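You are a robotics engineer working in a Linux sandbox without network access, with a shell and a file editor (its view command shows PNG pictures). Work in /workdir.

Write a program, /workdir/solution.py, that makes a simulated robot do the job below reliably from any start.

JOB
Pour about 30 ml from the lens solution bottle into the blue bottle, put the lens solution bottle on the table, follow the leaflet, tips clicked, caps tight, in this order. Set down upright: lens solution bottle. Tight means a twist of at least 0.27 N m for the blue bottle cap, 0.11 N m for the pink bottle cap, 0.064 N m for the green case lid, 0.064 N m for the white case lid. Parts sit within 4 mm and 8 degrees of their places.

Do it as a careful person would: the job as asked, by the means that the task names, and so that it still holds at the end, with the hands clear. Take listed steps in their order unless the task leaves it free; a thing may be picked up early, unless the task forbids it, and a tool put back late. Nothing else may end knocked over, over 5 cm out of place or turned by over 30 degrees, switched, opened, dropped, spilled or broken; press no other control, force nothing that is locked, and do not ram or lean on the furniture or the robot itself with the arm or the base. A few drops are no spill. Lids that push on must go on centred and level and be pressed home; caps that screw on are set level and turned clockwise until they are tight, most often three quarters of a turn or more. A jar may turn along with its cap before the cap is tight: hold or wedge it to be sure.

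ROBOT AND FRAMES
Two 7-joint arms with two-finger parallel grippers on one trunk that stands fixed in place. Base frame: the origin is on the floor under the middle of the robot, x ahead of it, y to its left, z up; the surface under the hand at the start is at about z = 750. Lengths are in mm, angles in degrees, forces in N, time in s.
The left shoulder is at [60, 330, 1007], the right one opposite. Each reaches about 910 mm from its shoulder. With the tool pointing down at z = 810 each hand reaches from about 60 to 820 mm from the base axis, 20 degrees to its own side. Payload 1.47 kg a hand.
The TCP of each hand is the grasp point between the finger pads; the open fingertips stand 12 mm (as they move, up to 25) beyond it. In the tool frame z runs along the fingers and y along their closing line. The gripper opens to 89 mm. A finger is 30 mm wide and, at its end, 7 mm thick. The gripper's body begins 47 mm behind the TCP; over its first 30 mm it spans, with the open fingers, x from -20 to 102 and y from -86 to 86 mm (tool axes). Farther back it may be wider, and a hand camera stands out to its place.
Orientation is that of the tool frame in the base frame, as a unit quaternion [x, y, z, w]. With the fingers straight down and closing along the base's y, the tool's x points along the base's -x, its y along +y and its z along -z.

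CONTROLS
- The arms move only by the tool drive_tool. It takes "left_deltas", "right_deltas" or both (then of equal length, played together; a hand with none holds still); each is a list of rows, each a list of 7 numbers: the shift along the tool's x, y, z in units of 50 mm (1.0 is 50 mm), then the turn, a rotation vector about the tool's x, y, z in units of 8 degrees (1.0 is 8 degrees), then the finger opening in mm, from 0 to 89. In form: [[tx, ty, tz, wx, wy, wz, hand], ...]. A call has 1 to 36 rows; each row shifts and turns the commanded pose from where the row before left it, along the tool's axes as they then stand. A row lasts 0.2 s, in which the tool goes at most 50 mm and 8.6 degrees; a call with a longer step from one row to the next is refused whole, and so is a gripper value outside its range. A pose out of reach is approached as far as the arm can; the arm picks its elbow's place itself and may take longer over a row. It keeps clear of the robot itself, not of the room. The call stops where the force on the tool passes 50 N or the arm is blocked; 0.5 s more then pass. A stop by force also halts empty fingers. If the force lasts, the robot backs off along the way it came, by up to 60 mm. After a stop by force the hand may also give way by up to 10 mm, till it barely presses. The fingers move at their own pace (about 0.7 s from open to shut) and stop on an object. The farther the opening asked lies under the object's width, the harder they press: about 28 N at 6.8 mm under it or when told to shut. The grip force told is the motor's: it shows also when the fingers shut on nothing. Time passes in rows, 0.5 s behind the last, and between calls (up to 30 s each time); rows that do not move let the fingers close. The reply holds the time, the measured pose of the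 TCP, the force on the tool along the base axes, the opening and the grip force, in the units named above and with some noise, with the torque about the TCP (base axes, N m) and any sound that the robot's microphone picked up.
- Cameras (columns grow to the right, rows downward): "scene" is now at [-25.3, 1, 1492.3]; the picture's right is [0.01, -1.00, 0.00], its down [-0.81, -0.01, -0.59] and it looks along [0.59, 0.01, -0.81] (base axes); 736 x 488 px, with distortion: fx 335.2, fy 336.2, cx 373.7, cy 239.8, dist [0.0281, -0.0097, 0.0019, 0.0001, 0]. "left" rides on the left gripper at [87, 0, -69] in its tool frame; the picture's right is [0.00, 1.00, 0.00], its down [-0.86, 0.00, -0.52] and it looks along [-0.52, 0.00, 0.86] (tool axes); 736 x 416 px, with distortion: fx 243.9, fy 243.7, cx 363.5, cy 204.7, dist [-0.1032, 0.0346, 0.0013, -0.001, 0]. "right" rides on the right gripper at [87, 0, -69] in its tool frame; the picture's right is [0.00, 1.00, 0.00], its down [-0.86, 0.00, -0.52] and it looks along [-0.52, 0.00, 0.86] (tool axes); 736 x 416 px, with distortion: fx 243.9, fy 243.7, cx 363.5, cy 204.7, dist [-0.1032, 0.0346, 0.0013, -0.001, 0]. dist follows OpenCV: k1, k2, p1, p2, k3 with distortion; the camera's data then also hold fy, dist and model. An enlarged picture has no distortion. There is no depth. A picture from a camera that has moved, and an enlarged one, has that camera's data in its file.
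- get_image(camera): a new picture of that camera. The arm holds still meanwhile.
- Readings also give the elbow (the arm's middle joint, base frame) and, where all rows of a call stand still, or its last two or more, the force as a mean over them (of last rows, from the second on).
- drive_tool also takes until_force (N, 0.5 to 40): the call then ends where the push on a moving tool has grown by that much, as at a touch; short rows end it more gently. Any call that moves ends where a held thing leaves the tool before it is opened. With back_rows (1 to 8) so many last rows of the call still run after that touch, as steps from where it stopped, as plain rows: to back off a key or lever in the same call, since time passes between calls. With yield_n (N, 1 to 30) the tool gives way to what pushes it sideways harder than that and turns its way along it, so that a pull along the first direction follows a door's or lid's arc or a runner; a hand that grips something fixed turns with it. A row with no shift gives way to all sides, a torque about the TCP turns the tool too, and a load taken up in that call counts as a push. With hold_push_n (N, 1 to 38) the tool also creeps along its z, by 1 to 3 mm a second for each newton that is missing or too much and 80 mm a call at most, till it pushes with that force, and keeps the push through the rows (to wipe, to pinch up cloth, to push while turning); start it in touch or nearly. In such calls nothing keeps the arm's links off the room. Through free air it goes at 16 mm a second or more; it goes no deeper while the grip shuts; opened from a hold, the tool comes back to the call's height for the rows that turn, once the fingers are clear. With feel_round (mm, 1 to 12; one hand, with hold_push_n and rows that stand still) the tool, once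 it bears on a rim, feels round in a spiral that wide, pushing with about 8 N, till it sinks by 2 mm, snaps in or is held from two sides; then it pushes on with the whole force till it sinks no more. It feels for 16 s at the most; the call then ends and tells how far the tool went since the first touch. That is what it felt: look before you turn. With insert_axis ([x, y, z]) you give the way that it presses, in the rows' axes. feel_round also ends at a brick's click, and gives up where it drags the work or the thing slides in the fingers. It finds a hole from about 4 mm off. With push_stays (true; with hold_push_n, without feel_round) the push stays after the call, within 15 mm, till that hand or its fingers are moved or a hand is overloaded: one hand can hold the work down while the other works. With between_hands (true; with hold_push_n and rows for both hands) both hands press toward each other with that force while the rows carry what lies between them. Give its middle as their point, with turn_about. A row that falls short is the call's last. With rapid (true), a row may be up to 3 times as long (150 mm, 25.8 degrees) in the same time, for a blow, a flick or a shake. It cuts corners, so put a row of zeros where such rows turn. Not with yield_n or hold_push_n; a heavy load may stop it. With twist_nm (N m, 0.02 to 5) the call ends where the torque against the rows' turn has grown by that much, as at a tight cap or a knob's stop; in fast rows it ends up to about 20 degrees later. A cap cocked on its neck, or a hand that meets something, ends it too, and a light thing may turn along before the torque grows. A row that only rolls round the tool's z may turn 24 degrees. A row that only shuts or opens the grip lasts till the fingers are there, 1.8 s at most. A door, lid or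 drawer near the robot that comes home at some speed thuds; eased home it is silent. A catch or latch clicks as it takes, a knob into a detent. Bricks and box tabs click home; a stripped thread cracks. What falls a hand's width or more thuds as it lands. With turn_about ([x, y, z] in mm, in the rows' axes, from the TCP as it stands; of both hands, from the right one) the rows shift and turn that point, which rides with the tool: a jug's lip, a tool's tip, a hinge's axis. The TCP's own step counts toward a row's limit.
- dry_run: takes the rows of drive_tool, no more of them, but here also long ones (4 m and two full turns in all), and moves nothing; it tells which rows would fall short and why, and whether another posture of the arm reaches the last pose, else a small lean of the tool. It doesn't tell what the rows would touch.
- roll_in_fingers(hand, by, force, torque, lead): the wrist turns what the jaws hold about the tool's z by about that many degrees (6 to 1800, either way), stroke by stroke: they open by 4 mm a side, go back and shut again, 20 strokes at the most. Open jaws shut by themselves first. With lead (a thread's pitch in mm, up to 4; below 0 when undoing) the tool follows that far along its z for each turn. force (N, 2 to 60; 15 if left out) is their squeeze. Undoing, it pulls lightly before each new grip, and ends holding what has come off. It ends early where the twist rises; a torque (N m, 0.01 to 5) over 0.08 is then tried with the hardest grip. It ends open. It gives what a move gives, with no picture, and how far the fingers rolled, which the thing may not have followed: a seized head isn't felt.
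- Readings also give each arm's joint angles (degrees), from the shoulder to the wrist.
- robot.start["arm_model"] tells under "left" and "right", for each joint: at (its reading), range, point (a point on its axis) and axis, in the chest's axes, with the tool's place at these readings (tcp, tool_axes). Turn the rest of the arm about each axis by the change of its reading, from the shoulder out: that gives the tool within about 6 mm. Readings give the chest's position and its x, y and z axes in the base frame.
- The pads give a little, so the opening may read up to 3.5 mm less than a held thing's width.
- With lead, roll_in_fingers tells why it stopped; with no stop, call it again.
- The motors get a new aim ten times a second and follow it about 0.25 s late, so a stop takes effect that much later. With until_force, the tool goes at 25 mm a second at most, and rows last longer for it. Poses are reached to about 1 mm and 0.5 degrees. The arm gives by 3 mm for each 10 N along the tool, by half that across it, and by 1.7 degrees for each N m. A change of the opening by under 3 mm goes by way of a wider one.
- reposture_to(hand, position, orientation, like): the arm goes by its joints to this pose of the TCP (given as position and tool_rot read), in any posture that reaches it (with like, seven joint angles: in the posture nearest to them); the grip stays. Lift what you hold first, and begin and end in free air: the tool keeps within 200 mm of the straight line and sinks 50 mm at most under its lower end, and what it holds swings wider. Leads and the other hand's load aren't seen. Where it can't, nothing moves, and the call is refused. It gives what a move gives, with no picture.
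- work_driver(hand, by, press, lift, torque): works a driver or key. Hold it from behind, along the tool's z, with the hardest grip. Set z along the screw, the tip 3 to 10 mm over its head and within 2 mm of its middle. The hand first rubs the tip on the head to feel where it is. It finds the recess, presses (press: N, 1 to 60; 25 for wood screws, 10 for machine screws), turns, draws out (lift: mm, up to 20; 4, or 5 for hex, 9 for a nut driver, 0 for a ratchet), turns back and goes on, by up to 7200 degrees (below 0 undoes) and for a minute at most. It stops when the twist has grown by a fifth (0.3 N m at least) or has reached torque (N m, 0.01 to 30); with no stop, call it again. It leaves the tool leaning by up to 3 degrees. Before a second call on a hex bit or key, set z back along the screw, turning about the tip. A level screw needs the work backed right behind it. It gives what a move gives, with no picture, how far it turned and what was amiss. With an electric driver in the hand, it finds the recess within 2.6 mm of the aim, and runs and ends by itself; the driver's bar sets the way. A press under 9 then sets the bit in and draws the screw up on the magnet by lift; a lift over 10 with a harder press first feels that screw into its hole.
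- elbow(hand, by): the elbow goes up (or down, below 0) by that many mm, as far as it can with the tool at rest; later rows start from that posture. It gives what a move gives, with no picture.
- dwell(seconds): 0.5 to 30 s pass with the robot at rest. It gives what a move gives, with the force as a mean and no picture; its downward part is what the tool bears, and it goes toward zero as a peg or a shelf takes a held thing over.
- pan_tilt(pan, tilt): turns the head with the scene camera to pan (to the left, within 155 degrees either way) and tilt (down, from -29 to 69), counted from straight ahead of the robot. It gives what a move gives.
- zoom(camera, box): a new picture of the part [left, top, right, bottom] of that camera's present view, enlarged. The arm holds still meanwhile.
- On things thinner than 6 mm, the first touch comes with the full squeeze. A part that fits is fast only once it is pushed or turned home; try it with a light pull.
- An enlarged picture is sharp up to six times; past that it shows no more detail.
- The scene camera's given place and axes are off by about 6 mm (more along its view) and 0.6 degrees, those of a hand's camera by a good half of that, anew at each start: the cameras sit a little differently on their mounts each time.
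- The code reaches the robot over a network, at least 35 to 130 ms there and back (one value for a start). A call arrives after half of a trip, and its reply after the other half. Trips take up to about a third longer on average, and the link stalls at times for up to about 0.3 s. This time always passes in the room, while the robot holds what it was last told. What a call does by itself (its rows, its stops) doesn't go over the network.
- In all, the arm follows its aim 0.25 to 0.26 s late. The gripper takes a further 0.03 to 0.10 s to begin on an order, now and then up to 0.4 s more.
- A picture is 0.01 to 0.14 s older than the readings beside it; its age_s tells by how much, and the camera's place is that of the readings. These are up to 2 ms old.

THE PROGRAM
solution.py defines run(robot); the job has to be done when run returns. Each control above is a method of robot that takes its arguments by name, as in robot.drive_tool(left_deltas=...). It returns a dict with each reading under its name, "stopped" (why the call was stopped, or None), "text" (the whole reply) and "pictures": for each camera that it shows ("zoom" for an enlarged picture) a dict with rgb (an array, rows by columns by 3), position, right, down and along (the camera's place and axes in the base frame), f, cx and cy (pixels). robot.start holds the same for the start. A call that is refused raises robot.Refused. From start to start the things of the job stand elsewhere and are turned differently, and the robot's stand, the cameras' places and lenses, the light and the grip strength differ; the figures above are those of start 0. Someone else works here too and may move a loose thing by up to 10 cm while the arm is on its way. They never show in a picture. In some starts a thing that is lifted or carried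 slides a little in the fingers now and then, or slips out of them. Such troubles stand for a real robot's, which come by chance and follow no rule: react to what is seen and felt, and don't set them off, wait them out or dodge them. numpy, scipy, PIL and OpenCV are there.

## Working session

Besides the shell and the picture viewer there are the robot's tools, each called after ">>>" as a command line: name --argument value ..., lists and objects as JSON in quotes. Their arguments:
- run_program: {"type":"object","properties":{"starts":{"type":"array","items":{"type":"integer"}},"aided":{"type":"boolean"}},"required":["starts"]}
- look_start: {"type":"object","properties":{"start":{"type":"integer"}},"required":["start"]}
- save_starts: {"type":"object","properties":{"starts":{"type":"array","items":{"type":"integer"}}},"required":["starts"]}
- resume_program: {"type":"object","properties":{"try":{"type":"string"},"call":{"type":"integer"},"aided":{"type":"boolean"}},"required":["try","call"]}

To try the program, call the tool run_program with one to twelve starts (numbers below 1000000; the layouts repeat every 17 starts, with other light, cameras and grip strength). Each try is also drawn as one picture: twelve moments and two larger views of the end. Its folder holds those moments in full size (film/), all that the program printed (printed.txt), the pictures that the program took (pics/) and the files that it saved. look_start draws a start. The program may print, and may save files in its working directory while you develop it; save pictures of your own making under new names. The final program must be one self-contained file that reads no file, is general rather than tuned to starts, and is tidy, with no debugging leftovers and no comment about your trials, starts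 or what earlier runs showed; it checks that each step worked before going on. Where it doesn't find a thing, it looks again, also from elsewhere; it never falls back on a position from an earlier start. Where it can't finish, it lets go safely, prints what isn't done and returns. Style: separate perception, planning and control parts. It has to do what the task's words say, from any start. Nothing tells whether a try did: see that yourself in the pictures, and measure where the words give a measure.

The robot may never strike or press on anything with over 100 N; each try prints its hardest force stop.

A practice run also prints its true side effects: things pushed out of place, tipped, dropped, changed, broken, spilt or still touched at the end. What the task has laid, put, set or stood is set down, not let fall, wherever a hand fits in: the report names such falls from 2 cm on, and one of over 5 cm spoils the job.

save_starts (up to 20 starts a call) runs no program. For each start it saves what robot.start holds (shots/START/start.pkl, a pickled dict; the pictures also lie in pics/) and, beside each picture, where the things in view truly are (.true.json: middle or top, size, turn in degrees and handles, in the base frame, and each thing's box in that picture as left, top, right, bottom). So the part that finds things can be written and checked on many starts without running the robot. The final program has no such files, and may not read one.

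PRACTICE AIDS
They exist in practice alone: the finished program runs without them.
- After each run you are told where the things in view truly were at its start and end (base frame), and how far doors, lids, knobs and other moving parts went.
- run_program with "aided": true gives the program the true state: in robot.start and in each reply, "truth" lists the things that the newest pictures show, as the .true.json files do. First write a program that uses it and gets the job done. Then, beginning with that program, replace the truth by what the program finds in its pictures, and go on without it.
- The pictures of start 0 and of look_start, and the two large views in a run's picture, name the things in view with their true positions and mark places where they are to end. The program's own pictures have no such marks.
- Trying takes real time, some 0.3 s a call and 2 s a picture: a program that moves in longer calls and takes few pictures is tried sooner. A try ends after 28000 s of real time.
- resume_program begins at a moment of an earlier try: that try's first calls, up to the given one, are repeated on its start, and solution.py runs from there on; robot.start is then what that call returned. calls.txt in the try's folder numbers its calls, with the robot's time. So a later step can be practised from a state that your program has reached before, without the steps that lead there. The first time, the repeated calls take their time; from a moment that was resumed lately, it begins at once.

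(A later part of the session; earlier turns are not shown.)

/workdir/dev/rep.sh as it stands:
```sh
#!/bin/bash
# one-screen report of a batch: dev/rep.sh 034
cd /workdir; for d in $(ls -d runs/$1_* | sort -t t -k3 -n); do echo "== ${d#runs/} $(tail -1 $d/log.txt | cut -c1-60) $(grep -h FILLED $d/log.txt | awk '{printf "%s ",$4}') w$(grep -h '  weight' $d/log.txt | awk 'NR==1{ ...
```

>>> run_program --starts '[0,1,2,3,4,5,6,7,8,9,10,11]' --aided true

```text
start 0: the program ran to its end; ended at 1657 s after 1118 calls; force stops 0; side effects: none; picture: runs/034_start0/film.png
truly, at the start (base frame, mm): lens solution bottle middle [443.0, 334.0, 828.0], turned -104.0 degrees; blue bottle middle [518.0, 91.0, 796.0], turned 172.0 degrees; table top [665.0, -20.0, 750.0], turned -90.0 degrees; travel caddy middle [528.0, -57.0, 772.0], turned 166.0 degrees; pink bottle middle [376.0, -293.0, 796.0], turned -144.0 degrees; twin case middle [556.0, -181.0, 767.0], turned -163.0 degrees; blue dropper tip middle [268.0, 41.0, 770.0], turned -136.0 degrees; blue bottle cap middle [377.0, 160.0, 775.0], turned -54.0 degrees; pink dropper tip middle [509.0, -278.0, 770.0], turned -179.0 degrees; pink bottle cap middle [450.0, -203.0, 775.0], turned 153.0 degrees; green case lid middle [278.0, -46.0, 764.0], turned 96.0 degrees; white case lid middle [418.0, -409.0, 764.0], turned 57.0 degrees
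truly, at the end (base frame, mm): lens solution bottle middle [669.0, 304.0, 828.0], turned -163.0 degrees; blue bottle middle [556.0, -88.0, 800.0], turned 140.0 degrees; table top [665.0, -20.0, 750.0], turned -90.0 degrees; travel caddy middle [526.0, -56.0, 772.0], turned 164.0 degrees; pink bottle middle [483.0, -65.0, 800.0], turned -71.0 degrees; twin case middle [534.0, -30.0, 788.0], turned 162.0 degrees; blue bottle cap middle [556.0, -88.0, 842.0], turned -150.0 degrees; pink bottle cap middle [483.0, -65.0, 842.0], turned 66.0 degrees; green case lid middle [552.0, -36.0, 794.0], turned 152.0 degrees; white case lid middle [516.0, -24.0, 794.0], turned 176.0 degrees
truly, parts that move: lens solution bottle flip lid turns from 0 (shut) to 150 (open) degrees: -0 at the start, -0 to -0 on the way, -0 at the end
The job is done. t=1656 c=1118

start 1: the program ran to its end; ended at 1943 s after 1176 calls; force stops 0; side effects: set lid white is still touched; picture: runs/034_start1/film.png
truly, at the start (base frame, mm): lens solution bottle middle [431.0, 258.0, 828.0], turned -125.0 degrees; blue bottle middle [397.0, -56.0, 796.0], turned 9.0 degrees; table top [665.0, -70.0, 750.0], turned -90.0 degrees; travel caddy middle [382.0, -191.0, 772.0], turned 47.0 degrees; pink bottle middle [318.0, 31.0, 796.0], turned -110.0 degrees; twin case middle [557.0, -108.0, 767.0], turned -14.0 degrees; blue dropper tip middle [285.0, 139.0, 770.0], turned -135.0 degrees; blue bottle cap middle [480.0, 2.0, 775.0], turned 116.0 degrees; pink dropper tip middle [443.0, -312.0, 770.0], turned 122.0 degrees; pink bottle cap middle [264.0, -352.0, 775.0], turned 121.0 degrees; green case lid middle [556.0, -19.0, 764.0], turned -82.0 degrees; white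 case lid middle [527.0, -242.0, 764.0], turned -49.0 degrees; cream work board middle [416.0, -172.0, 754.0], turned -93.0 degrees
truly, at the end (base frame, mm): lens solution bottle middle [669.0, 225.0, 828.0], turned 176.0 degrees; blue bottle middle [346.0, -197.0, 800.0], turned 2.0 degrees; table top [665.0, -70.0, 750.0], turned -90.0 degrees; travel caddy middle [390.0, -191.0, 772.0], turned 38.0 degrees; pink bottle middle [406.0, -150.0, 800.0], turned -3.0 degrees; twin case middle [406.0, -212.0, 788.0], turned 37.0 degrees; blue bottle cap middle [346.0, -197.0, 842.0], turned 25.0 degrees; pink bottle cap middle [406.0, -150.0, 842.0], turned 85.0 degrees; green case lid middle [391.0, -223.0, 794.0], turned 29.0 degrees; white case lid middle [478.0, -271.0, 829.0], turned 86.0 degrees; cream work board middle [416.0, -172.0, 754.0], turned -93.0 degrees; leaflet middle [767.0, -146.0, 883.0], turned -93.0 degrees; microfibre cloth middle [593.0, -642.0, 753.0]; lens case middle [765.0, -575.0, 768.0], turned -90.0 degrees
truly, parts that move: lens solution bottle flip lid turns from 0 (shut) to 150 (open) degrees: -0 at the start, -0 to -0 on the way, -0 at the end
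Not done: seat the white lid; tighten the white lid; check t t=1942 c=1176

start 2: the program ran to its end; ended at 1519 s after 973 calls; force stops 0; side effects: none; picture: runs/034_start2/film.png
truly, at the start (base frame, mm): lens solution bottle middle [447.0, 423.0, 828.0], turned 104.0 degrees; blue bottle middle [367.0, 107.0, 796.0], turned -66.0 degrees; table top [665.0, 80.0, 750.0], turned -90.0 degrees; travel caddy middle [383.0, -11.0, 772.0], turned 97.0 degrees; pink bottle middle [443.0, -317.0, 796.0], turned -21.0 degrees; twin case middle [526.0, -16.0, 767.0], turned -19.0 degrees; blue dropper tip middle [522.0, -73.0, 770.0], turned -28.0 degrees; blue bottle cap middle [520.0, 150.0, 775.0], turned -36.0 degrees; pink dropper tip middle [296.0, -254.0, 770.0], turned 76.0 degrees; pink bottle cap middle [368.0, -167.0, 775.0], turned 93.0 degrees; green case lid middle [342.0, 243.0, 764.0], turned 123.0 degrees; white case lid middle [545.0, 46.0, 764.0], turned 35.0 degrees; cream work board middle [411.0, -23.0, 754.0], turned -92.0 degrees
truly, at the end (base frame, mm): lens solution bottle middle [653.0, 384.0, 828.0], turned 75.0 degrees; blue bottle middle [367.0, -51.0, 800.0], turned -17.0 degrees; table top [665.0, 80.0, 750.0], turned -90.0 degrees; travel caddy middle [385.0, -11.0, 772.0], turned 96.0 degrees; pink bottle middle [359.0, 24.0, 800.0], turned -64.0 degrees; twin case middle [411.0, -9.0, 788.0], turned 95.0 degrees; blue dropper tip middle [367.0, -51.0, 843.0], turned -30.0 degrees; blue bottle cap middle [367.0, -51.0, 842.0], turned -120.0 degrees; pink dropper tip middle [359.0, 24.0, 843.0], turned 91.0 degrees; pink bottle cap middle [359.0, 24.0, 842.0], turned 7.0 degrees; green case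 lid middle [413.0, -28.0, 794.0], turned 147.0 degrees; white case lid middle [410.0, 10.0, 794.0], turned 63.0 degrees
truly, parts that move: lens solution bottle flip lid turns from 0 (shut) to 150 (open) degrees: -0 at the start, -0 to -0 on the way, -0 at the end
The job is done. t=1518 c=973

start 3: the program ran to its end; ended at 1644 s after 1063 calls; force stops 0; side effects: set lid white is still touched; picture: runs/034_start3/film.png
truly, at the start (base frame, mm): lens solution bottle middle [408.0, 343.0, 828.0], turned 0.0 degrees; blue bottle middle [417.0, -125.0, 796.0], turned 6.0 degrees; table top [665.0, 30.0, 750.0], turned -90.0 degrees; travel caddy middle [549.0, -150.0, 772.0], turned 91.0 degrees; pink bottle middle [300.0, -69.0, 796.0], turned -24.0 degrees; twin case middle [524.0, 197.0, 767.0], turned -84.0 degrees; blue dropper tip middle [423.0, 246.0, 770.0], turned 93.0 degrees; blue bottle cap middle [461.0, 191.0, 775.0], turned -9.0 degrees; pink dropper tip middle [443.0, 0.0, 770.0], turned 146.0 degrees; pink bottle cap middle [373.0, -250.0, 775.0], turned -6.0 degrees; green case lid middle [577.0, -29.0, 764.0], turned -121.0 degrees; white case lid middle [499.0, 71.0, 764.0], turned -110.0 degrees
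truly, at the end (base frame, mm): lens solution bottle middle [684.0, 336.0, 828.0], turned -75.0 degrees; blue bottle middle [526.0, -189.0, 800.0], turned 49.0 degrees; table top [665.0, 30.0, 750.0], turned -90.0 degrees; travel caddy middle [549.0, -150.0, 772.0], turned 91.0 degrees; pink bottle middle [526.0, -112.0, 800.0], turned -64.0 degrees; twin case middle [576.0, -150.0, 788.0], turned 89.0 degrees; blue bottle cap middle [526.0, -189.0, 842.0], turned -100.0 degrees; pink bottle cap middle [526.0, -112.0, 842.0], turned -96.0 degrees; green case lid middle [575.0, -169.0, 794.0], turned 18.0 degrees; white case lid middle [542.0, -16.0, 815.0], turned -60.0 degrees; cream work board middle [433.0, -68.0, 754.0], turned -91.0 degrees; leaflet middle [752.0, -61.0, 883.0], turned -96.0 degrees; lens solution bottle flip lid middle [612.0, 342.0, 771.0], turned to -0.0 degrees (shut 0.0, open 150.0); lens solution bottle cap middle [612.0, 341.0, 759.0], turned -92.0 degrees
truly, parts that move: lens solution bottle flip lid turns from 0 (shut) to 150 (open) degrees: -0 at the start, -0 to -0 on the way, -0 at the end
Not done: seat the white lid; tighten the white lid; check t t=1643 c=1063

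start 4: the program ran to its end; ended at 1362 s after 890 calls; force stops 0; side effects: set lid white is still touched; picture: runs/034_start4/film.png
truly, at the start (base frame, mm): lens solution bottle middle [367.0, 255.0, 828.0], turned -132.0 degrees; blue bottle middle [365.0, -92.0, 796.0], turned 149.0 degrees; table top [665.0, -70.0, 750.0], turned -90.0 degrees; travel caddy middle [543.0, -29.0, 772.0], turned -93.0 degrees; pink bottle middle [416.0, -226.0, 796.0], turned 55.0 degrees; twin case middle [504.0, -285.0, 767.0], turned 67.0 degrees; blue dropper tip middle [554.0, -148.0, 770.0], turned 29.0 degrees; blue bottle cap middle [435.0, 130.0, 775.0], turned 63.0 degrees; pink dropper tip middle [457.0, -357.0, 770.0], turned 7.0 degrees; pink bottle cap middle [291.0, -157.0, 775.0], turned 47.0 degrees; green case lid middle [392.0, -148.0, 764.0], turned 180.0 degrees; white case lid middle [257.0, -61.0, 764.0], turned 68.0 degrees; cream work board middle [418.0, -164.0, 754.0], turned -91.0 degrees
truly, at the end (base frame, mm): lens solution bottle middle [654.0, 241.0, 828.0], turned 122.0 degrees; blue bottle middle [564.0, 8.0, 800.0], turned -172.0 degrees; table top [665.0, -70.0, 750.0], turned -90.0 degrees; travel caddy middle [540.0, -29.0, 772.0], turned -94.0 degrees; pink bottle middle [560.0, -69.0, 800.0], turned 13.0 degrees; twin case middle [513.0, -27.0, 788.0], turned -95.0 degrees; blue bottle cap middle [564.0, 8.0, 842.0], turned -20.0 degrees; pink bottle cap middle [560.0, -69.0, 842.0], turned -45.0 degrees; green case lid middle [515.0, -8.0, 794.0], turned -23.0 degrees; white case lid middle [251.0, -563.0, 1180.0], turned 1.0 degrees
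truly, parts that move: lens solution bottle flip lid turns from 0 (shut) to 150 (open) degrees: -0 at the start, -0 to -0 on the way, -0 at the end
Not done: seat the white lid; tighten the white lid; check t t=1361 c=881

start 5: the program ran to its end; ended at 1808 s after 1157 calls; force stops 0; side effects: set lid white is still touched; picture: runs/034_start5/film.png
truly, at the start (base frame, mm): lens solution bottle middle [488.0, 308.0, 828.0], turned 126.0 degrees; blue bottle middle [366.0, -18.0, 796.0], turned -46.0 degrees; table top [715.0, -20.0, 750.0], turned -90.0 degrees; travel caddy middle [459.0, -80.0, 772.0], turned 85.0 degrees; pink bottle middle [618.0, -169.0, 796.0], turned -74.0 degrees; twin case middle [571.0, 181.0, 767.0], turned 160.0 degrees; blue dropper tip middle [463.0, 62.0, 770.0], turned 66.0 degrees; blue bottle cap middle [535.0, 89.0, 775.0], turned -92.0 degrees; pink dropper tip middle [352.0, -371.0, 770.0], turned -31.0 degrees; pink bottle cap middle [562.0, -224.0, 775.0], turned 99.0 degrees; green case lid middle [474.0, 165.0, 764.0], turned 175.0 degrees; white case lid middle [431.0, -270.0, 764.0], turned 90.0 degrees; cream work board middle [476.0, -89.0, 754.0], turned -93.0 degrees
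truly, at the end (base frame, mm): lens solution bottle middle [734.0, 306.0, 828.0], turned 72.0 degrees; blue bottle middle [435.0, -118.0, 800.0], turned -6.0 degrees; table top [715.0, -20.0, 750.0], turned -90.0 degrees; travel caddy middle [460.0, -81.0, 772.0], turned 85.0 degrees; pink bottle middle [441.0, -42.0, 800.0], turned -13.0 degrees; twin case middle [487.0, -84.0, 788.0], turned 84.0 degrees; blue bottle cap middle [435.0, -118.0, 842.0], turned -176.0 degrees; pink bottle cap middle [441.0, -42.0, 842.0], turned 11.0 degrees; green case lid middle [485.0, -103.0, 794.0], turned -27.0 degrees; white case lid middle [574.0, -64.0, 819.0], turned 68.0 degrees; cream work board middle [476.0, -89.0, 754.0], turned -93.0 degrees; leaflet middle [809.0, -102.0, 883.0], turned -79.0 degrees; lens solution bottle flip lid middle [611.0, 362.0, 771.0], turned to -0.0 degrees (shut 0.0, open 150.0); lens solution bottle cap middle [611.0, 361.0, 759.0], turned -75.0 degrees
truly, parts that move: lens solution bottle flip lid turns from 0 (shut) to 150 (open) degrees: -0 at the start, -0 to -0 on the way, -0 at the end
Not done: seat the white lid; tighten the white lid; check t t=1808 c=1157

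start 6: the program ran to its end; ended at 1773 s after 1162 calls; force stops 0; side effects: set lid white is still touched; picture: runs/034_start6/film.png
truly, at the start (base frame, mm): lens solution bottle middle [385.0, 372.0, 828.0], turned -132.0 degrees; blue bottle middle [511.0, 87.0, 796.0], turned 46.0 degrees; table top [665.0, 80.0, 750.0], turned -90.0 degrees; travel caddy middle [317.0, -65.0, 772.0], turned -118.0 degrees; pink bottle middle [496.0, -308.0, 796.0], turned -132.0 degrees; twin case middle [479.0, 17.0, 767.0], turned 34.0 degrees; blue dropper tip middle [285.0, 215.0, 770.0], turned 165.0 degrees; blue bottle cap middle [515.0, 146.0, 775.0], turned 18.0 degrees; pink dropper tip middle [505.0, -194.0, 770.0], turned 8.0 degrees; pink bottle cap middle [332.0, -276.0, 775.0], turned 1.0 degrees; green case lid middle [332.0, 249.0, 764.0], turned -67.0 degrees; white case lid middle [424.0, -104.0, 764.0], turned -80.0 degrees; cream work board middle [415.0, -55.0, 754.0], turned -89.0 degrees; lens solution bottle flip lid middle [523.0, 446.0, 771.0], turned to -0.0 degrees (shut 0.0, open 150.0); lens solution bottle cap middle [523.0, 445.0, 759.0], turned -72.0 degrees; leaflet middle [715.0, -70.0, 883.0], turned -94.0 degrees
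truly, at the end (base frame, mm): lens solution bottle middle [638.0, 352.0, 828.0], turned 168.0 degrees; blue bottle middle [354.0, -43.0, 800.0], turned 56.0 degrees; table top [665.0, 80.0, 750.0], turned -90.0 degrees; travel caddy middle [316.0, -66.0, 772.0], turned -119.0 degrees; pink bottle middle [317.0, -109.0, 800.0], turned -66.0 degrees; twin case middle [292.0, -53.0, 788.0], turned -120.0 degrees; blue bottle cap middle [354.0, -43.0, 842.0], turned -66.0 degrees; pink bottle cap middle [317.0, -109.0, 842.0], turned -62.0 degrees; green case lid middle [301.0, -37.0, 794.0], turned -72.0 degrees; white case lid middle [302.0, -209.0, 814.0], turned 161.0 degrees; cream work board middle [415.0, -55.0, 754.0], turned -89.0 degrees; microfibre cloth middle [593.0, -492.0, 753.0]; leaflet middle [715.0, -70.0, 883.0], turned -94.0 degrees
truly, parts that move: lens solution bottle flip lid turns from 0 (shut) to 150 (open) degrees: -0 at the start, -0 to -0 on the way, -0 at the end
Not done: seat the white lid; tighten the white lid; check t t=1772 c=1162

start 7: the program ran to its end; ended at 1926 s after 1229 calls; force stops 0; side effects: set lid white is still touched; picture: runs/034_start7/film.png
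truly, at the start (base frame, mm): lens solution bottle middle [445.0, 311.0, 828.0], turned 167.0 degrees; blue bottle middle [441.0, 19.0, 796.0], turned -61.0 degrees; table top [665.0, -20.0, 750.0], turned -90.0 degrees; travel caddy middle [368.0, -164.0, 772.0], turned 23.0 degrees; pink bottle middle [260.0, -314.0, 796.0], turned 169.0 degrees; twin case middle [555.0, -127.0, 767.0], turned -86.0 degrees; blue dropper tip middle [268.0, 18.0, 770.0], turned -103.0 degrees; blue bottle cap middle [337.0, 81.0, 775.0], turned 173.0 degrees; pink dropper tip middle [363.0, -399.0, 770.0], turned -178.0 degrees; pink bottle cap middle [395.0, -322.0, 775.0], turned 34.0 degrees; green case lid middle [339.0, -294.0, 764.0], turned 74.0 degrees; white case lid middle [531.0, -269.0, 764.0], turned 177.0 degrees; cream work board middle [412.0, -171.0, 754.0], turned -88.0 degrees
truly, at the end (base frame, mm): lens solution bottle middle [606.0, 271.0, 828.0], turned 117.0 degrees; blue bottle middle [324.0, -158.0, 800.0], turned -41.0 degrees; table top [665.0, -20.0, 750.0], turned -90.0 degrees; travel caddy middle [368.0, -164.0, 772.0], turned 22.0 degrees; pink bottle middle [396.0, -129.0, 800.0], turned -122.0 degrees; twin case middle [379.0, -189.0, 788.0], turned 21.0 degrees; blue bottle cap middle [324.0, -158.0, 842.0], turned 91.0 degrees; pink bottle cap middle [396.0, -129.0, 842.0], turned -58.0 degrees; green case lid middle [361.0, -195.0, 794.0], turned 32.0 degrees; white case lid middle [446.0, -256.0, 818.0], turned -53.0 degrees; cream work board middle [412.0, -171.0, 754.0], turned -88.0 degrees; microfibre cloth middle [593.0, -592.0, 753.0]; leaflet middle [722.0, 11.0, 883.0], turned -94.0 degrees; lens case cap middle [765.0,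 -525.0, 783.0], turned -90.0 degrees; lens case middle [765.0, -525.0, 768.0], turned -90.0 degrees
truly, parts that move: lens solution bottle flip lid turns from 0 (shut) to 150 (open) degrees: -0 at the start, -0 to -0 on the way, -0 at the end
Not done: seat the white lid; tighten the white lid; check t t=1926 c=1229

start 8: the program ran to its end; ended at 1736 s after 1146 calls; force stops 0; side effects: none; picture: runs/034_start8/film.png
truly, at the start (base frame, mm): lens solution bottle middle [384.0, 340.0, 828.0], turned -104.0 degrees; blue bottle middle [279.0, 136.0, 796.0], turned -88.0 degrees; table top [665.0, 30.0, 750.0], turned -90.0 degrees; travel caddy middle [337.0, -72.0, 772.0], turned 15.0 degrees; pink bottle middle [286.0, 61.0, 796.0], turned 71.0 degrees; twin case middle [529.0, 210.0, 767.0], turned 132.0 degrees; blue dropper tip middle [556.0, 91.0, 770.0], turned 151.0 degrees; blue bottle cap middle [283.0, 233.0, 775.0], turned -34.0 degrees; pink dropper tip middle [477.0, -236.0, 770.0], turned 120.0 degrees; pink bottle cap middle [267.0, -216.0, 775.0], turned -114.0 degrees; green case lid middle [499.0, 78.0, 764.0], turned 173.0 degrees; white case lid middle [339.0, -362.0, 764.0], turned 11.0 degrees; lens solution bottle flip lid middle [584.0, 355.0, 771.0], turned to -0.0 degrees (shut 0.0, open 150.0); lens solution bottle cap middle [584.0, 355.0, 759.0], turned -95.0 degrees; cream work board middle [429.0, -62.0, 754.0], turned -92.0 degrees
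truly, at the end (base frame, mm): lens solution bottle middle [670.0, 337.0, 828.0], turned -174.0 degrees; blue bottle middle [299.0, -54.0, 800.0], turned -125.0 degrees; table top [665.0, 30.0, 750.0], turned -90.0 degrees; travel caddy middle [340.0, -71.0, 772.0], turned 8.0 degrees; pink bottle middle [375.0, -43.0, 800.0], turned 84.0 degrees; twin case middle [345.0, -97.0, 788.0], turned 6.0 degrees; blue bottle cap middle [299.0, -54.0, 842.0], turned -122.0 degrees; pink dropper tip middle [375.0, -43.0, 843.0], turned 112.0 degrees; pink bottle cap middle [375.0, -43.0, 842.0], turned -162.0 degrees; green case lid middle [326.0, -99.0, 794.0], turned -108.0 degrees; white case lid middle [363.0, -95.0, 794.0], turned 132.0 degrees
truly, parts that move: lens solution bottle flip lid turns from 0 (shut) to 150 (open) degrees: -0 at the start, -0 to -0 on the way, -0 at the end
The job is done. t=1736 c=1146

start 9: the program ran to its end; ended at 1504 s after 1005 calls; force stops 0; side effects: none; picture: runs/034_start9/film.png
truly, at the start (base frame, mm): lens solution bottle middle [443.0, 310.0, 828.0], turned -44.0 degrees; blue bottle middle [421.0, 6.0, 796.0], turned 11.0 degrees; table top [665.0, -20.0, 750.0], turned -90.0 degrees; travel caddy middle [366.0, -95.0, 772.0], turned -92.0 degrees; pink bottle middle [342.0, 108.0, 796.0], turned -32.0 degrees; twin case middle [532.0, -89.0, 767.0], turned 127.0 degrees; blue dropper tip middle [512.0, -16.0, 770.0], turned 36.0 degrees; blue bottle cap middle [269.0, -13.0, 775.0], turned 126.0 degrees; pink dropper tip middle [294.0, -271.0, 770.0], turned -38.0 degrees; pink bottle cap middle [528.0, -247.0, 775.0], turned 132.0 degrees; green case lid middle [345.0, 204.0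, 764.0], turned -91.0 degrees; white case lid middle [466.0, -160.0, 764.0], turned 17.0 degrees; cream work board middle [421.0, -97.0, 754.0], turned -92.0 degrees
truly, at the end (base frame, mm): lens solution bottle middle [654.0, 303.0, 828.0], turned -95.0 degrees; blue bottle middle [388.0, -60.0, 800.0], turned 52.0 degrees; table top [665.0, -20.0, 750.0], turned -90.0 degrees; travel caddy middle [364.0, -96.0, 772.0], turned -94.0 degrees; pink bottle middle [384.0, -135.0, 800.0], turned -85.0 degrees; twin case middle [337.0, -95.0, 788.0], turned -96.0 degrees; blue bottle cap middle [388.0, -60.0, 842.0], turned 41.0 degrees; pink bottle cap middle [384.0, -135.0, 842.0], turned 41.0 degrees; green case lid middle [339.0, -76.0, 794.0], turned -4.0 degrees; white case lid middle [335.0, -113.0, 794.0], turned 25.0 degrees
truly, parts that move: lens solution bottle flip lid turns from 0 (shut) to 150 (open) degrees: -0 at the start, -0 to -0 on the way, -0 at the end
The job is done. t=1504 c=1005

start 10: the program ran to its end; ended at 939 s after 497 calls; force stops 0; side effects: none; picture: runs/034_start10/film.png
truly, at the start (base frame, mm): lens solution bottle middle [498.0, 467.0, 828.0], turned 84.0 degrees; blue bottle middle [330.0, -29.0, 796.0], turned 151.0 degrees; table top [715.0, 130.0, 750.0], turned -90.0 degrees; travel caddy middle [419.0, -11.0, 772.0], turned -90.0 degrees; pink bottle middle [318.0, 73.0, 796.0], turned -7.0 degrees; twin case middle [538.0, 181.0, 767.0], turned -45.0 degrees; blue dropper tip middle [274.0, 206.0, 758.0], turned 130.0 degrees; blue bottle cap middle [530.0, 75.0, 775.0], turned 47.0 degrees; pink dropper tip middle [345.0, -280.0, 770.0], turned 144.0 degrees; pink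 bottle cap middle [622.0, 42.0, 775.0], turned 137.0 degrees; green case lid middle [577.0, -117.0, 764.0], turned 176.0 degrees; white case lid middle [480.0, -249.0, 764.0], turned 74.0 degrees; cream work board middle [474.0, -11.0, 754.0], turned -90.0 degrees
truly, at the end (base frame, mm): lens solution bottle middle [702.0, 398.0, 828.0], turned 87.0 degrees; blue bottle middle [442.0, 27.0, 800.0], turned -169.0 degrees; table top [715.0, 130.0, 750.0], turned -90.0 degrees; travel caddy middle [419.0, -11.0, 772.0], turned -90.0 degrees; pink bottle middle [441.0, -49.0, 800.0], turned -48.0 degrees; twin case middle [538.0, 181.0, 767.0], turned -45.0 degrees; blue dropper tip middle [274.0, 206.0, 758.0], turned 130.0 degrees; blue bottle cap middle [530.0, 75.0, 775.0], turned 47.0 degrees; pink dropper tip middle [345.0, -280.0, 770.0], turned 144.0 degrees; pink bottle cap middle [622.0, 42.0, 775.0], turned 137.0 degrees; green case lid middle [577.0, -117.0, 764.0], turned 176.0 degrees; white case lid middle [480.0, -249.0, 764.0], turned 74.0 degrees
truly, parts that move: lens solution bottle flip lid turns from 0 (shut) to 150 (open) degrees: -0 at the start, -0 to -0 on the way, -0 at the end; kitchen scale tare button slides from 0 (shut) to 2 (open) mm: -0 at the start, -0 to -0 on the way, -0 at the end
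Not done: seat the blue tip; seat the pink tip; seat the blu t=933 c=497

start 11: the program ran to its end; ended at 1613 s after 966 calls; force stops 0; side effects: set lid white is still touched; picture: runs/034_start11/film.png
truly, at the start (base frame, mm): lens solution bottle middle [523.0, 463.0, 828.0], turned 23.0 degrees; blue bottle middle [607.0, 362.0, 796.0], turned 87.0 degrees; table top [765.0, 130.0, 750.0], turned -90.0 degrees; travel caddy middle [444.0, 57.0, 772.0], turned 161.0 degrees; pink bottle middle [657.0, 90.0, 796.0], turned -77.0 degrees; twin case middle [625.0, 189.0, 767.0], turned 127.0 degrees; blue dropper tip middle [398.0, 156.0, 770.0], turned 11.0 degrees; blue bottle cap middle [533.0, 330.0, 775.0], turned 179.0 degrees; pink dropper tip middle [606.0, -204.0, 770.0], turned -176.0 degrees; pink bottle cap middle [373.0, -184.0, 775.0], turned -155.0 degrees; green case lid middle [604.0, -124.0, 764.0], turned 100.0 degrees; white case lid middle [563.0, 75.0, 764.0], turned -121.0 degrees
truly, at the end (base frame, mm): lens solution bottle middle [766.0, 465.0, 828.0], turned 52.0 degrees; blue bottle middle [473.0, 24.0, 800.0], turned 67.0 degrees; table top [765.0, 130.0, 750.0], turned -90.0 degrees; travel caddy middle [444.0, 58.0, 772.0], turned 161.0 degrees; pink bottle middle [400.0, 49.0, 800.0], turned -86.0 degrees; twin case middle [452.0, 84.0, 788.0], turned 161.0 degrees; blue bottle cap middle [473.0, 24.0, 842.0], turned 96.0 degrees; green case lid middle [470.0, 78.0, 794.0], turned 151.0 degrees; white case lid middle [446.0, 176.0, 815.0], turned -61.0 degrees; cream work board middle [533.0, 46.0, 754.0], turned -90.0 degrees; lens solution bottle flip lid middle [688.0, 493.0,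 771.0], turned to -0.0 degrees (shut 0.0, open 150.0); lens solution bottle cap middle [688.0, 492.0, 759.0], turned -85.0 degrees; leaflet middle [857.0, 7.0, 883.0], turned -88.0 degrees
truly, parts that move: lens solution bottle flip lid turns from 0 (shut) to 150 (open) degrees: -0 at the start, -0 to -0 on the way, -0 at the end; outlet switch turns from -6 (shut) to 6 (open) degrees: -6 at the start, -6 to -6 on the way, -6 at the end
Not done: seat the white lid; tighten the white lid; check t t=1613 c=966
```

```bash
cd /workdir; dev/rep.sh 034
```

```text
== 034_start0 1657 c1118 PRINT The job is done. 27.3  w24
1190 c810 MOVED pink bottle [485. -67. 800.] -> [482. -68. 801.] tilt 7
1190 c810 MOVED pink dropper tip [485. -67. 843.] -> [477. -70. 844.] tilt 7
1190 c810 MOVED pink bottle cap [485. -67. 842.] -> [477. -69. 843.] tilt 7
1190 c810 seat the white lid at attempt 1: the case is not where it was
1229 c835 MOVED pink bottle [482. -68. 801.] -> [485. -66. 800.] tilt 0
1229 c835 MOVED pink dropper tip [477. -70. 844.] -> [485. -66. 843.] tilt 0
1229 c835 MOVED pink bottle cap [477. -70. 843.] -> [485. -66. 842.] tilt 0
1258 c856 MOVED pink bottle [485. -66. 800.] -> [482. -68. 801.] tilt 7
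== 034_start1 1943 c1176 PRINT Not done: seat the white lid; tighten the w 30.4  w31
 472 c246 ! stopped in row 11 (left hand): the held thing left the tool
 472 c246 seat the pink bottle at attempt 1: the pink bottle slipped out of the fingers
1324 c821 MOVED blue bottle [ 341. -202. 800.] -> [ 346. -197. 800.] tilt 0
1324 c821 MOVED travel caddy [ 383. -190. 772.] -> [ 390. -191. 772.] tilt 0
1324 c821 MOVED pink bottle [ 393. -147. 800.] -> [ 406. -150. 800.] tilt 0
1324 c821 MOVED twin case [ 402. -209. 788.] -> [ 406. -212. 788.] tilt 0
1324 c821 MOVED blue dropper tip [ 341. -202. 843.] -> [ 346. -197. 843.] tilt 0
1324 c821 MOVED blue bottle cap [ 341. -202. 842.] -> [ 346. -197. 842.] tilt 0
== 034_start2 1519 c973 PRINT The job is done. 27.8  w28
 556 c303 MOVED pink dropper tip [ 296. -254. 770.] -> [ 385. -280. 770.] tilt 0
 556 c303 seat the pink tip at attempt 1: the pink tip is not where it was
== 034_start3 1644 c1063 PRINT Not done: seat the white lid; tighten the w 30.4  w31
 973 c607 seat the case at attempt 1: the case has shifted in the fingers
1265 c829 seat the white lid at attempt 1: the white lid does not go in
1287 c843 seat the white lid at attempt 2: the white lid did not meet the table
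1316 c861 seat the white lid at attempt 3: the white lid did not meet the table
1336 c875 seat the white lid at attempt 4: the white lid did not meet the table
1367 c893 seat the white lid at attempt 5: the white lid did not meet the table
1397 c911 seat the white lid at attempt 6: the white lid did not meet the table
1421 c925 seat the white lid at attempt 7: the white lid did not meet the table
== 034_start4 1361 c881 PRINT Not done: seat the white lid; tighten the wh 28.6  w29
 885 c543 MOVED pink bottle cap [564. -68. 847.] -> [564. -67. 842.] tilt 0
1118 c726 MOVED blue bottle [567. 9. 800.] -> [564. 8. 800.] tilt 0
1118 c726 MOVED travel caddy [543. -29. 772.] -> [540. -29. 772.] tilt 0
1118 c726 MOVED pink bottle [564. -68. 800.] -> [560. -69. 800.] tilt 0
1118 c726 MOVED twin case [516. -27. 788.] -> [513. -27. 788.] tilt 0
1118 c726 MOVED blue dropper tip [567. 9. 843.] -> [564. 8. 843.] tilt 0
1118 c726 MOVED pink dropper tip [564. -68. 843.] -> [560. -69. 843.] tilt 0
1148 c749 seat the white lid at attempt 1: the white lid has shifted in the fingers
== 034_start5 1808 c1157 PRINT Not done: seat the white lid; tighten the w 28.6  w28
 479 c265 ! stopped in row 9 (right hand): the held thing left the tool
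 479 c265 seat the pink bottle at attempt 1: the pink bottle slipped out of the fingers
1372 c898 seat the white lid at attempt 1: the white lid does not go in
1402 c916 seat the white lid at attempt 2: the white lid did not meet the table
1432 c934 seat the white lid at attempt 3: the white lid did not meet the table
1459 c952 seat the white lid at attempt 4: the white lid did not meet the table
1491 c970 seat the white lid at attempt 5: the white lid did not meet the table
1522 c988 seat the white lid at attempt 6: the white lid did not meet the table
== 034_start6 1773 c1162 PRINT Not done: seat the white lid; tighten the w 28.2  w28
 505 c288 MOVED blue dropper tip [285. 215. 770.] -> [293. 140. 770.] tilt 0
 507 c289 seat the blue tip at attempt 1: the blue tip is not where it was
1291 c864 MOVED pink bottle [ 320. -109. 800.] -> [ 317. -109. 800.] tilt 0
1291 c864 MOVED pink dropper tip [ 320. -109. 843.] -> [ 317. -109. 843.] tilt 0
1332 c894 seat the white lid at attempt 1: the white lid does not go in
1369 c913 seat the white lid at attempt 2: the white lid did not meet the table
1397 c931 seat the white lid at attempt 3: the white lid did not meet the table
1435 c953 seat the white lid at attempt 4: the white lid did not meet the table
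== 034_start7 1926 c1229 PRINT Not done: seat the white lid; tighten the w 32.6  w34
 450 c238 seat the pink bottle at attempt 1: left hand would fall short: row 9 (row 9: the arm would meet the other arm; shor
1180 c737 seat the green lid at attempt 1: the green lid does not go in
1423 c932 seat the white lid at attempt 1: the white lid has shifted in the fingers
1492 c979 seat the white lid at attempt 2: the white lid does not go in
1522 c997 seat the white lid at attempt 3: the white lid did not meet the table
1551 c1015 seat the white lid at attempt 4: the white lid did not meet the table
1581 c1033 seat the white lid at attempt 5: the white lid did not meet the table
1612 c1051 seat the white lid at attempt 6: the white lid did not meet the table
== 034_start8 1736 c1146 PRINT The job is done. 27.8  w28
 670 c398 seat the pink cap at attempt 1: left hand would fall short: row 6, 7 (row 6: the arm would meet the other arm; shor
 728 c431 seat the pink cap at attempt 2: left hand would fall short: row 7 (row 7: the arm would meet the other arm; short b
 792 c464 seat the pink cap at attempt 3: left hand would fall short: row 6, 7 (row 6: the arm would meet the other arm; shor
1666 c1108 MOVED blue bottle [295. -63. 800.] -> [299. -54. 800.] tilt 0
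1666 c1108 MOVED travel caddy [338. -73. 772.] -> [340. -71. 772.] tilt 0
1666 c1108 MOVED pink bottle [368. -41. 800.] -> [375. -43. 800.] tilt 0
1666 c1108 MOVED blue dropper tip [295. -63. 843.] -> [299. -54. 843.] tilt 0
1666 c1108 MOVED blue bottle cap [295. -63. 842.] -> [299. -54. 842.] tilt 0
== 034_start9 1504 c1005 PRINT The job is done. 27.8  w25
1142 c733 MOVED pink bottle [ 387. -134. 800.] -> [ 384. -136. 800.] tilt 0
1142 c733 MOVED pink dropper tip [ 387. -134. 843.] -> [ 384. -136. 843.] tilt 0
1238 c822 seat the white lid at attempt 1: the white lid does not go in
== 034_start10  934 c497 PRINT Not done: seat the blue tip; seat the pink t 32.2  w30
 505 c268 refit m0.88 at [273.33 205.7 758.5 ] err [-0.67 -0.3 0.5 ] lean 124/124
 505 c268 seat the blue tip at attempt 1: the blue tip does not rest as it seemed to
 560 c299 seat the blue tip at attempt 2: right hand would fall short: row 9, 10, 11 (row 9: the arm would meet the other arm
 623 c332 seat the blue tip at attempt 3: right hand would fall short: row 7, 8, 9 (row 7: the arm would meet the other arm; 
 686 c365 seat the blue tip at attempt 4: right hand would fall short: row 7, 8, 9 (row 7: the arm would meet the other arm; 
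 747 c398 seat the blue tip at attempt 5: right hand would fall short: row 7, 8, 9 (row 7: the arm would meet the other arm; 
 810 c431 seat the blue tip at attempt 6: right hand would fall short: row 7, 8, 9 (row 7: the arm would meet the other arm; 
 872 c464 seat the blue tip at attempt 7: right hand would fall short: row 7, 8, 9 (row 7: the arm would meet the other arm; 
== 034_start11 1613 c966 PRINT Not done: seat the white lid; tighten the wh 27.8  w25
1186 c722 seat the white lid at attempt 1: the white lid does not go in
1216 c739 seat the white lid at attempt 2: the white lid did not meet the table
1244 c756 seat the white lid at attempt 3: the white lid did not meet the table
1274 c773 seat the white lid at attempt 4: the white lid did not meet the table
1302 c790 seat the white lid at attempt 5: the white lid did not meet the table
1333 c807 seat the white lid at attempt 6: the white lid did not meet the table
1366 c824 seat the white lid at attempt 7: the white lid did not meet the table
1396 c841 seat the white lid at attempt 8: the white lid did not meet the table
```

```bash
cd /workdir && ls && wc -l src/*.py
```

```text
dev
pics
runs
shots
show_truth.py
solution.py
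src
start0
   146 src/a_geometry.py
   179 src/a_parts.py
   275 src/b_fit.py
    27 src/b_level.py
   273 src/b_survey.py
   214 src/c_reach.py
   276 src/c_steps.py
   205 src/d_arm.py
   230 src/e_handling.py
    97 src/f_pouring.py
   143 src/g_assembly.py
    78 src/h_job.py
  2143 total
```

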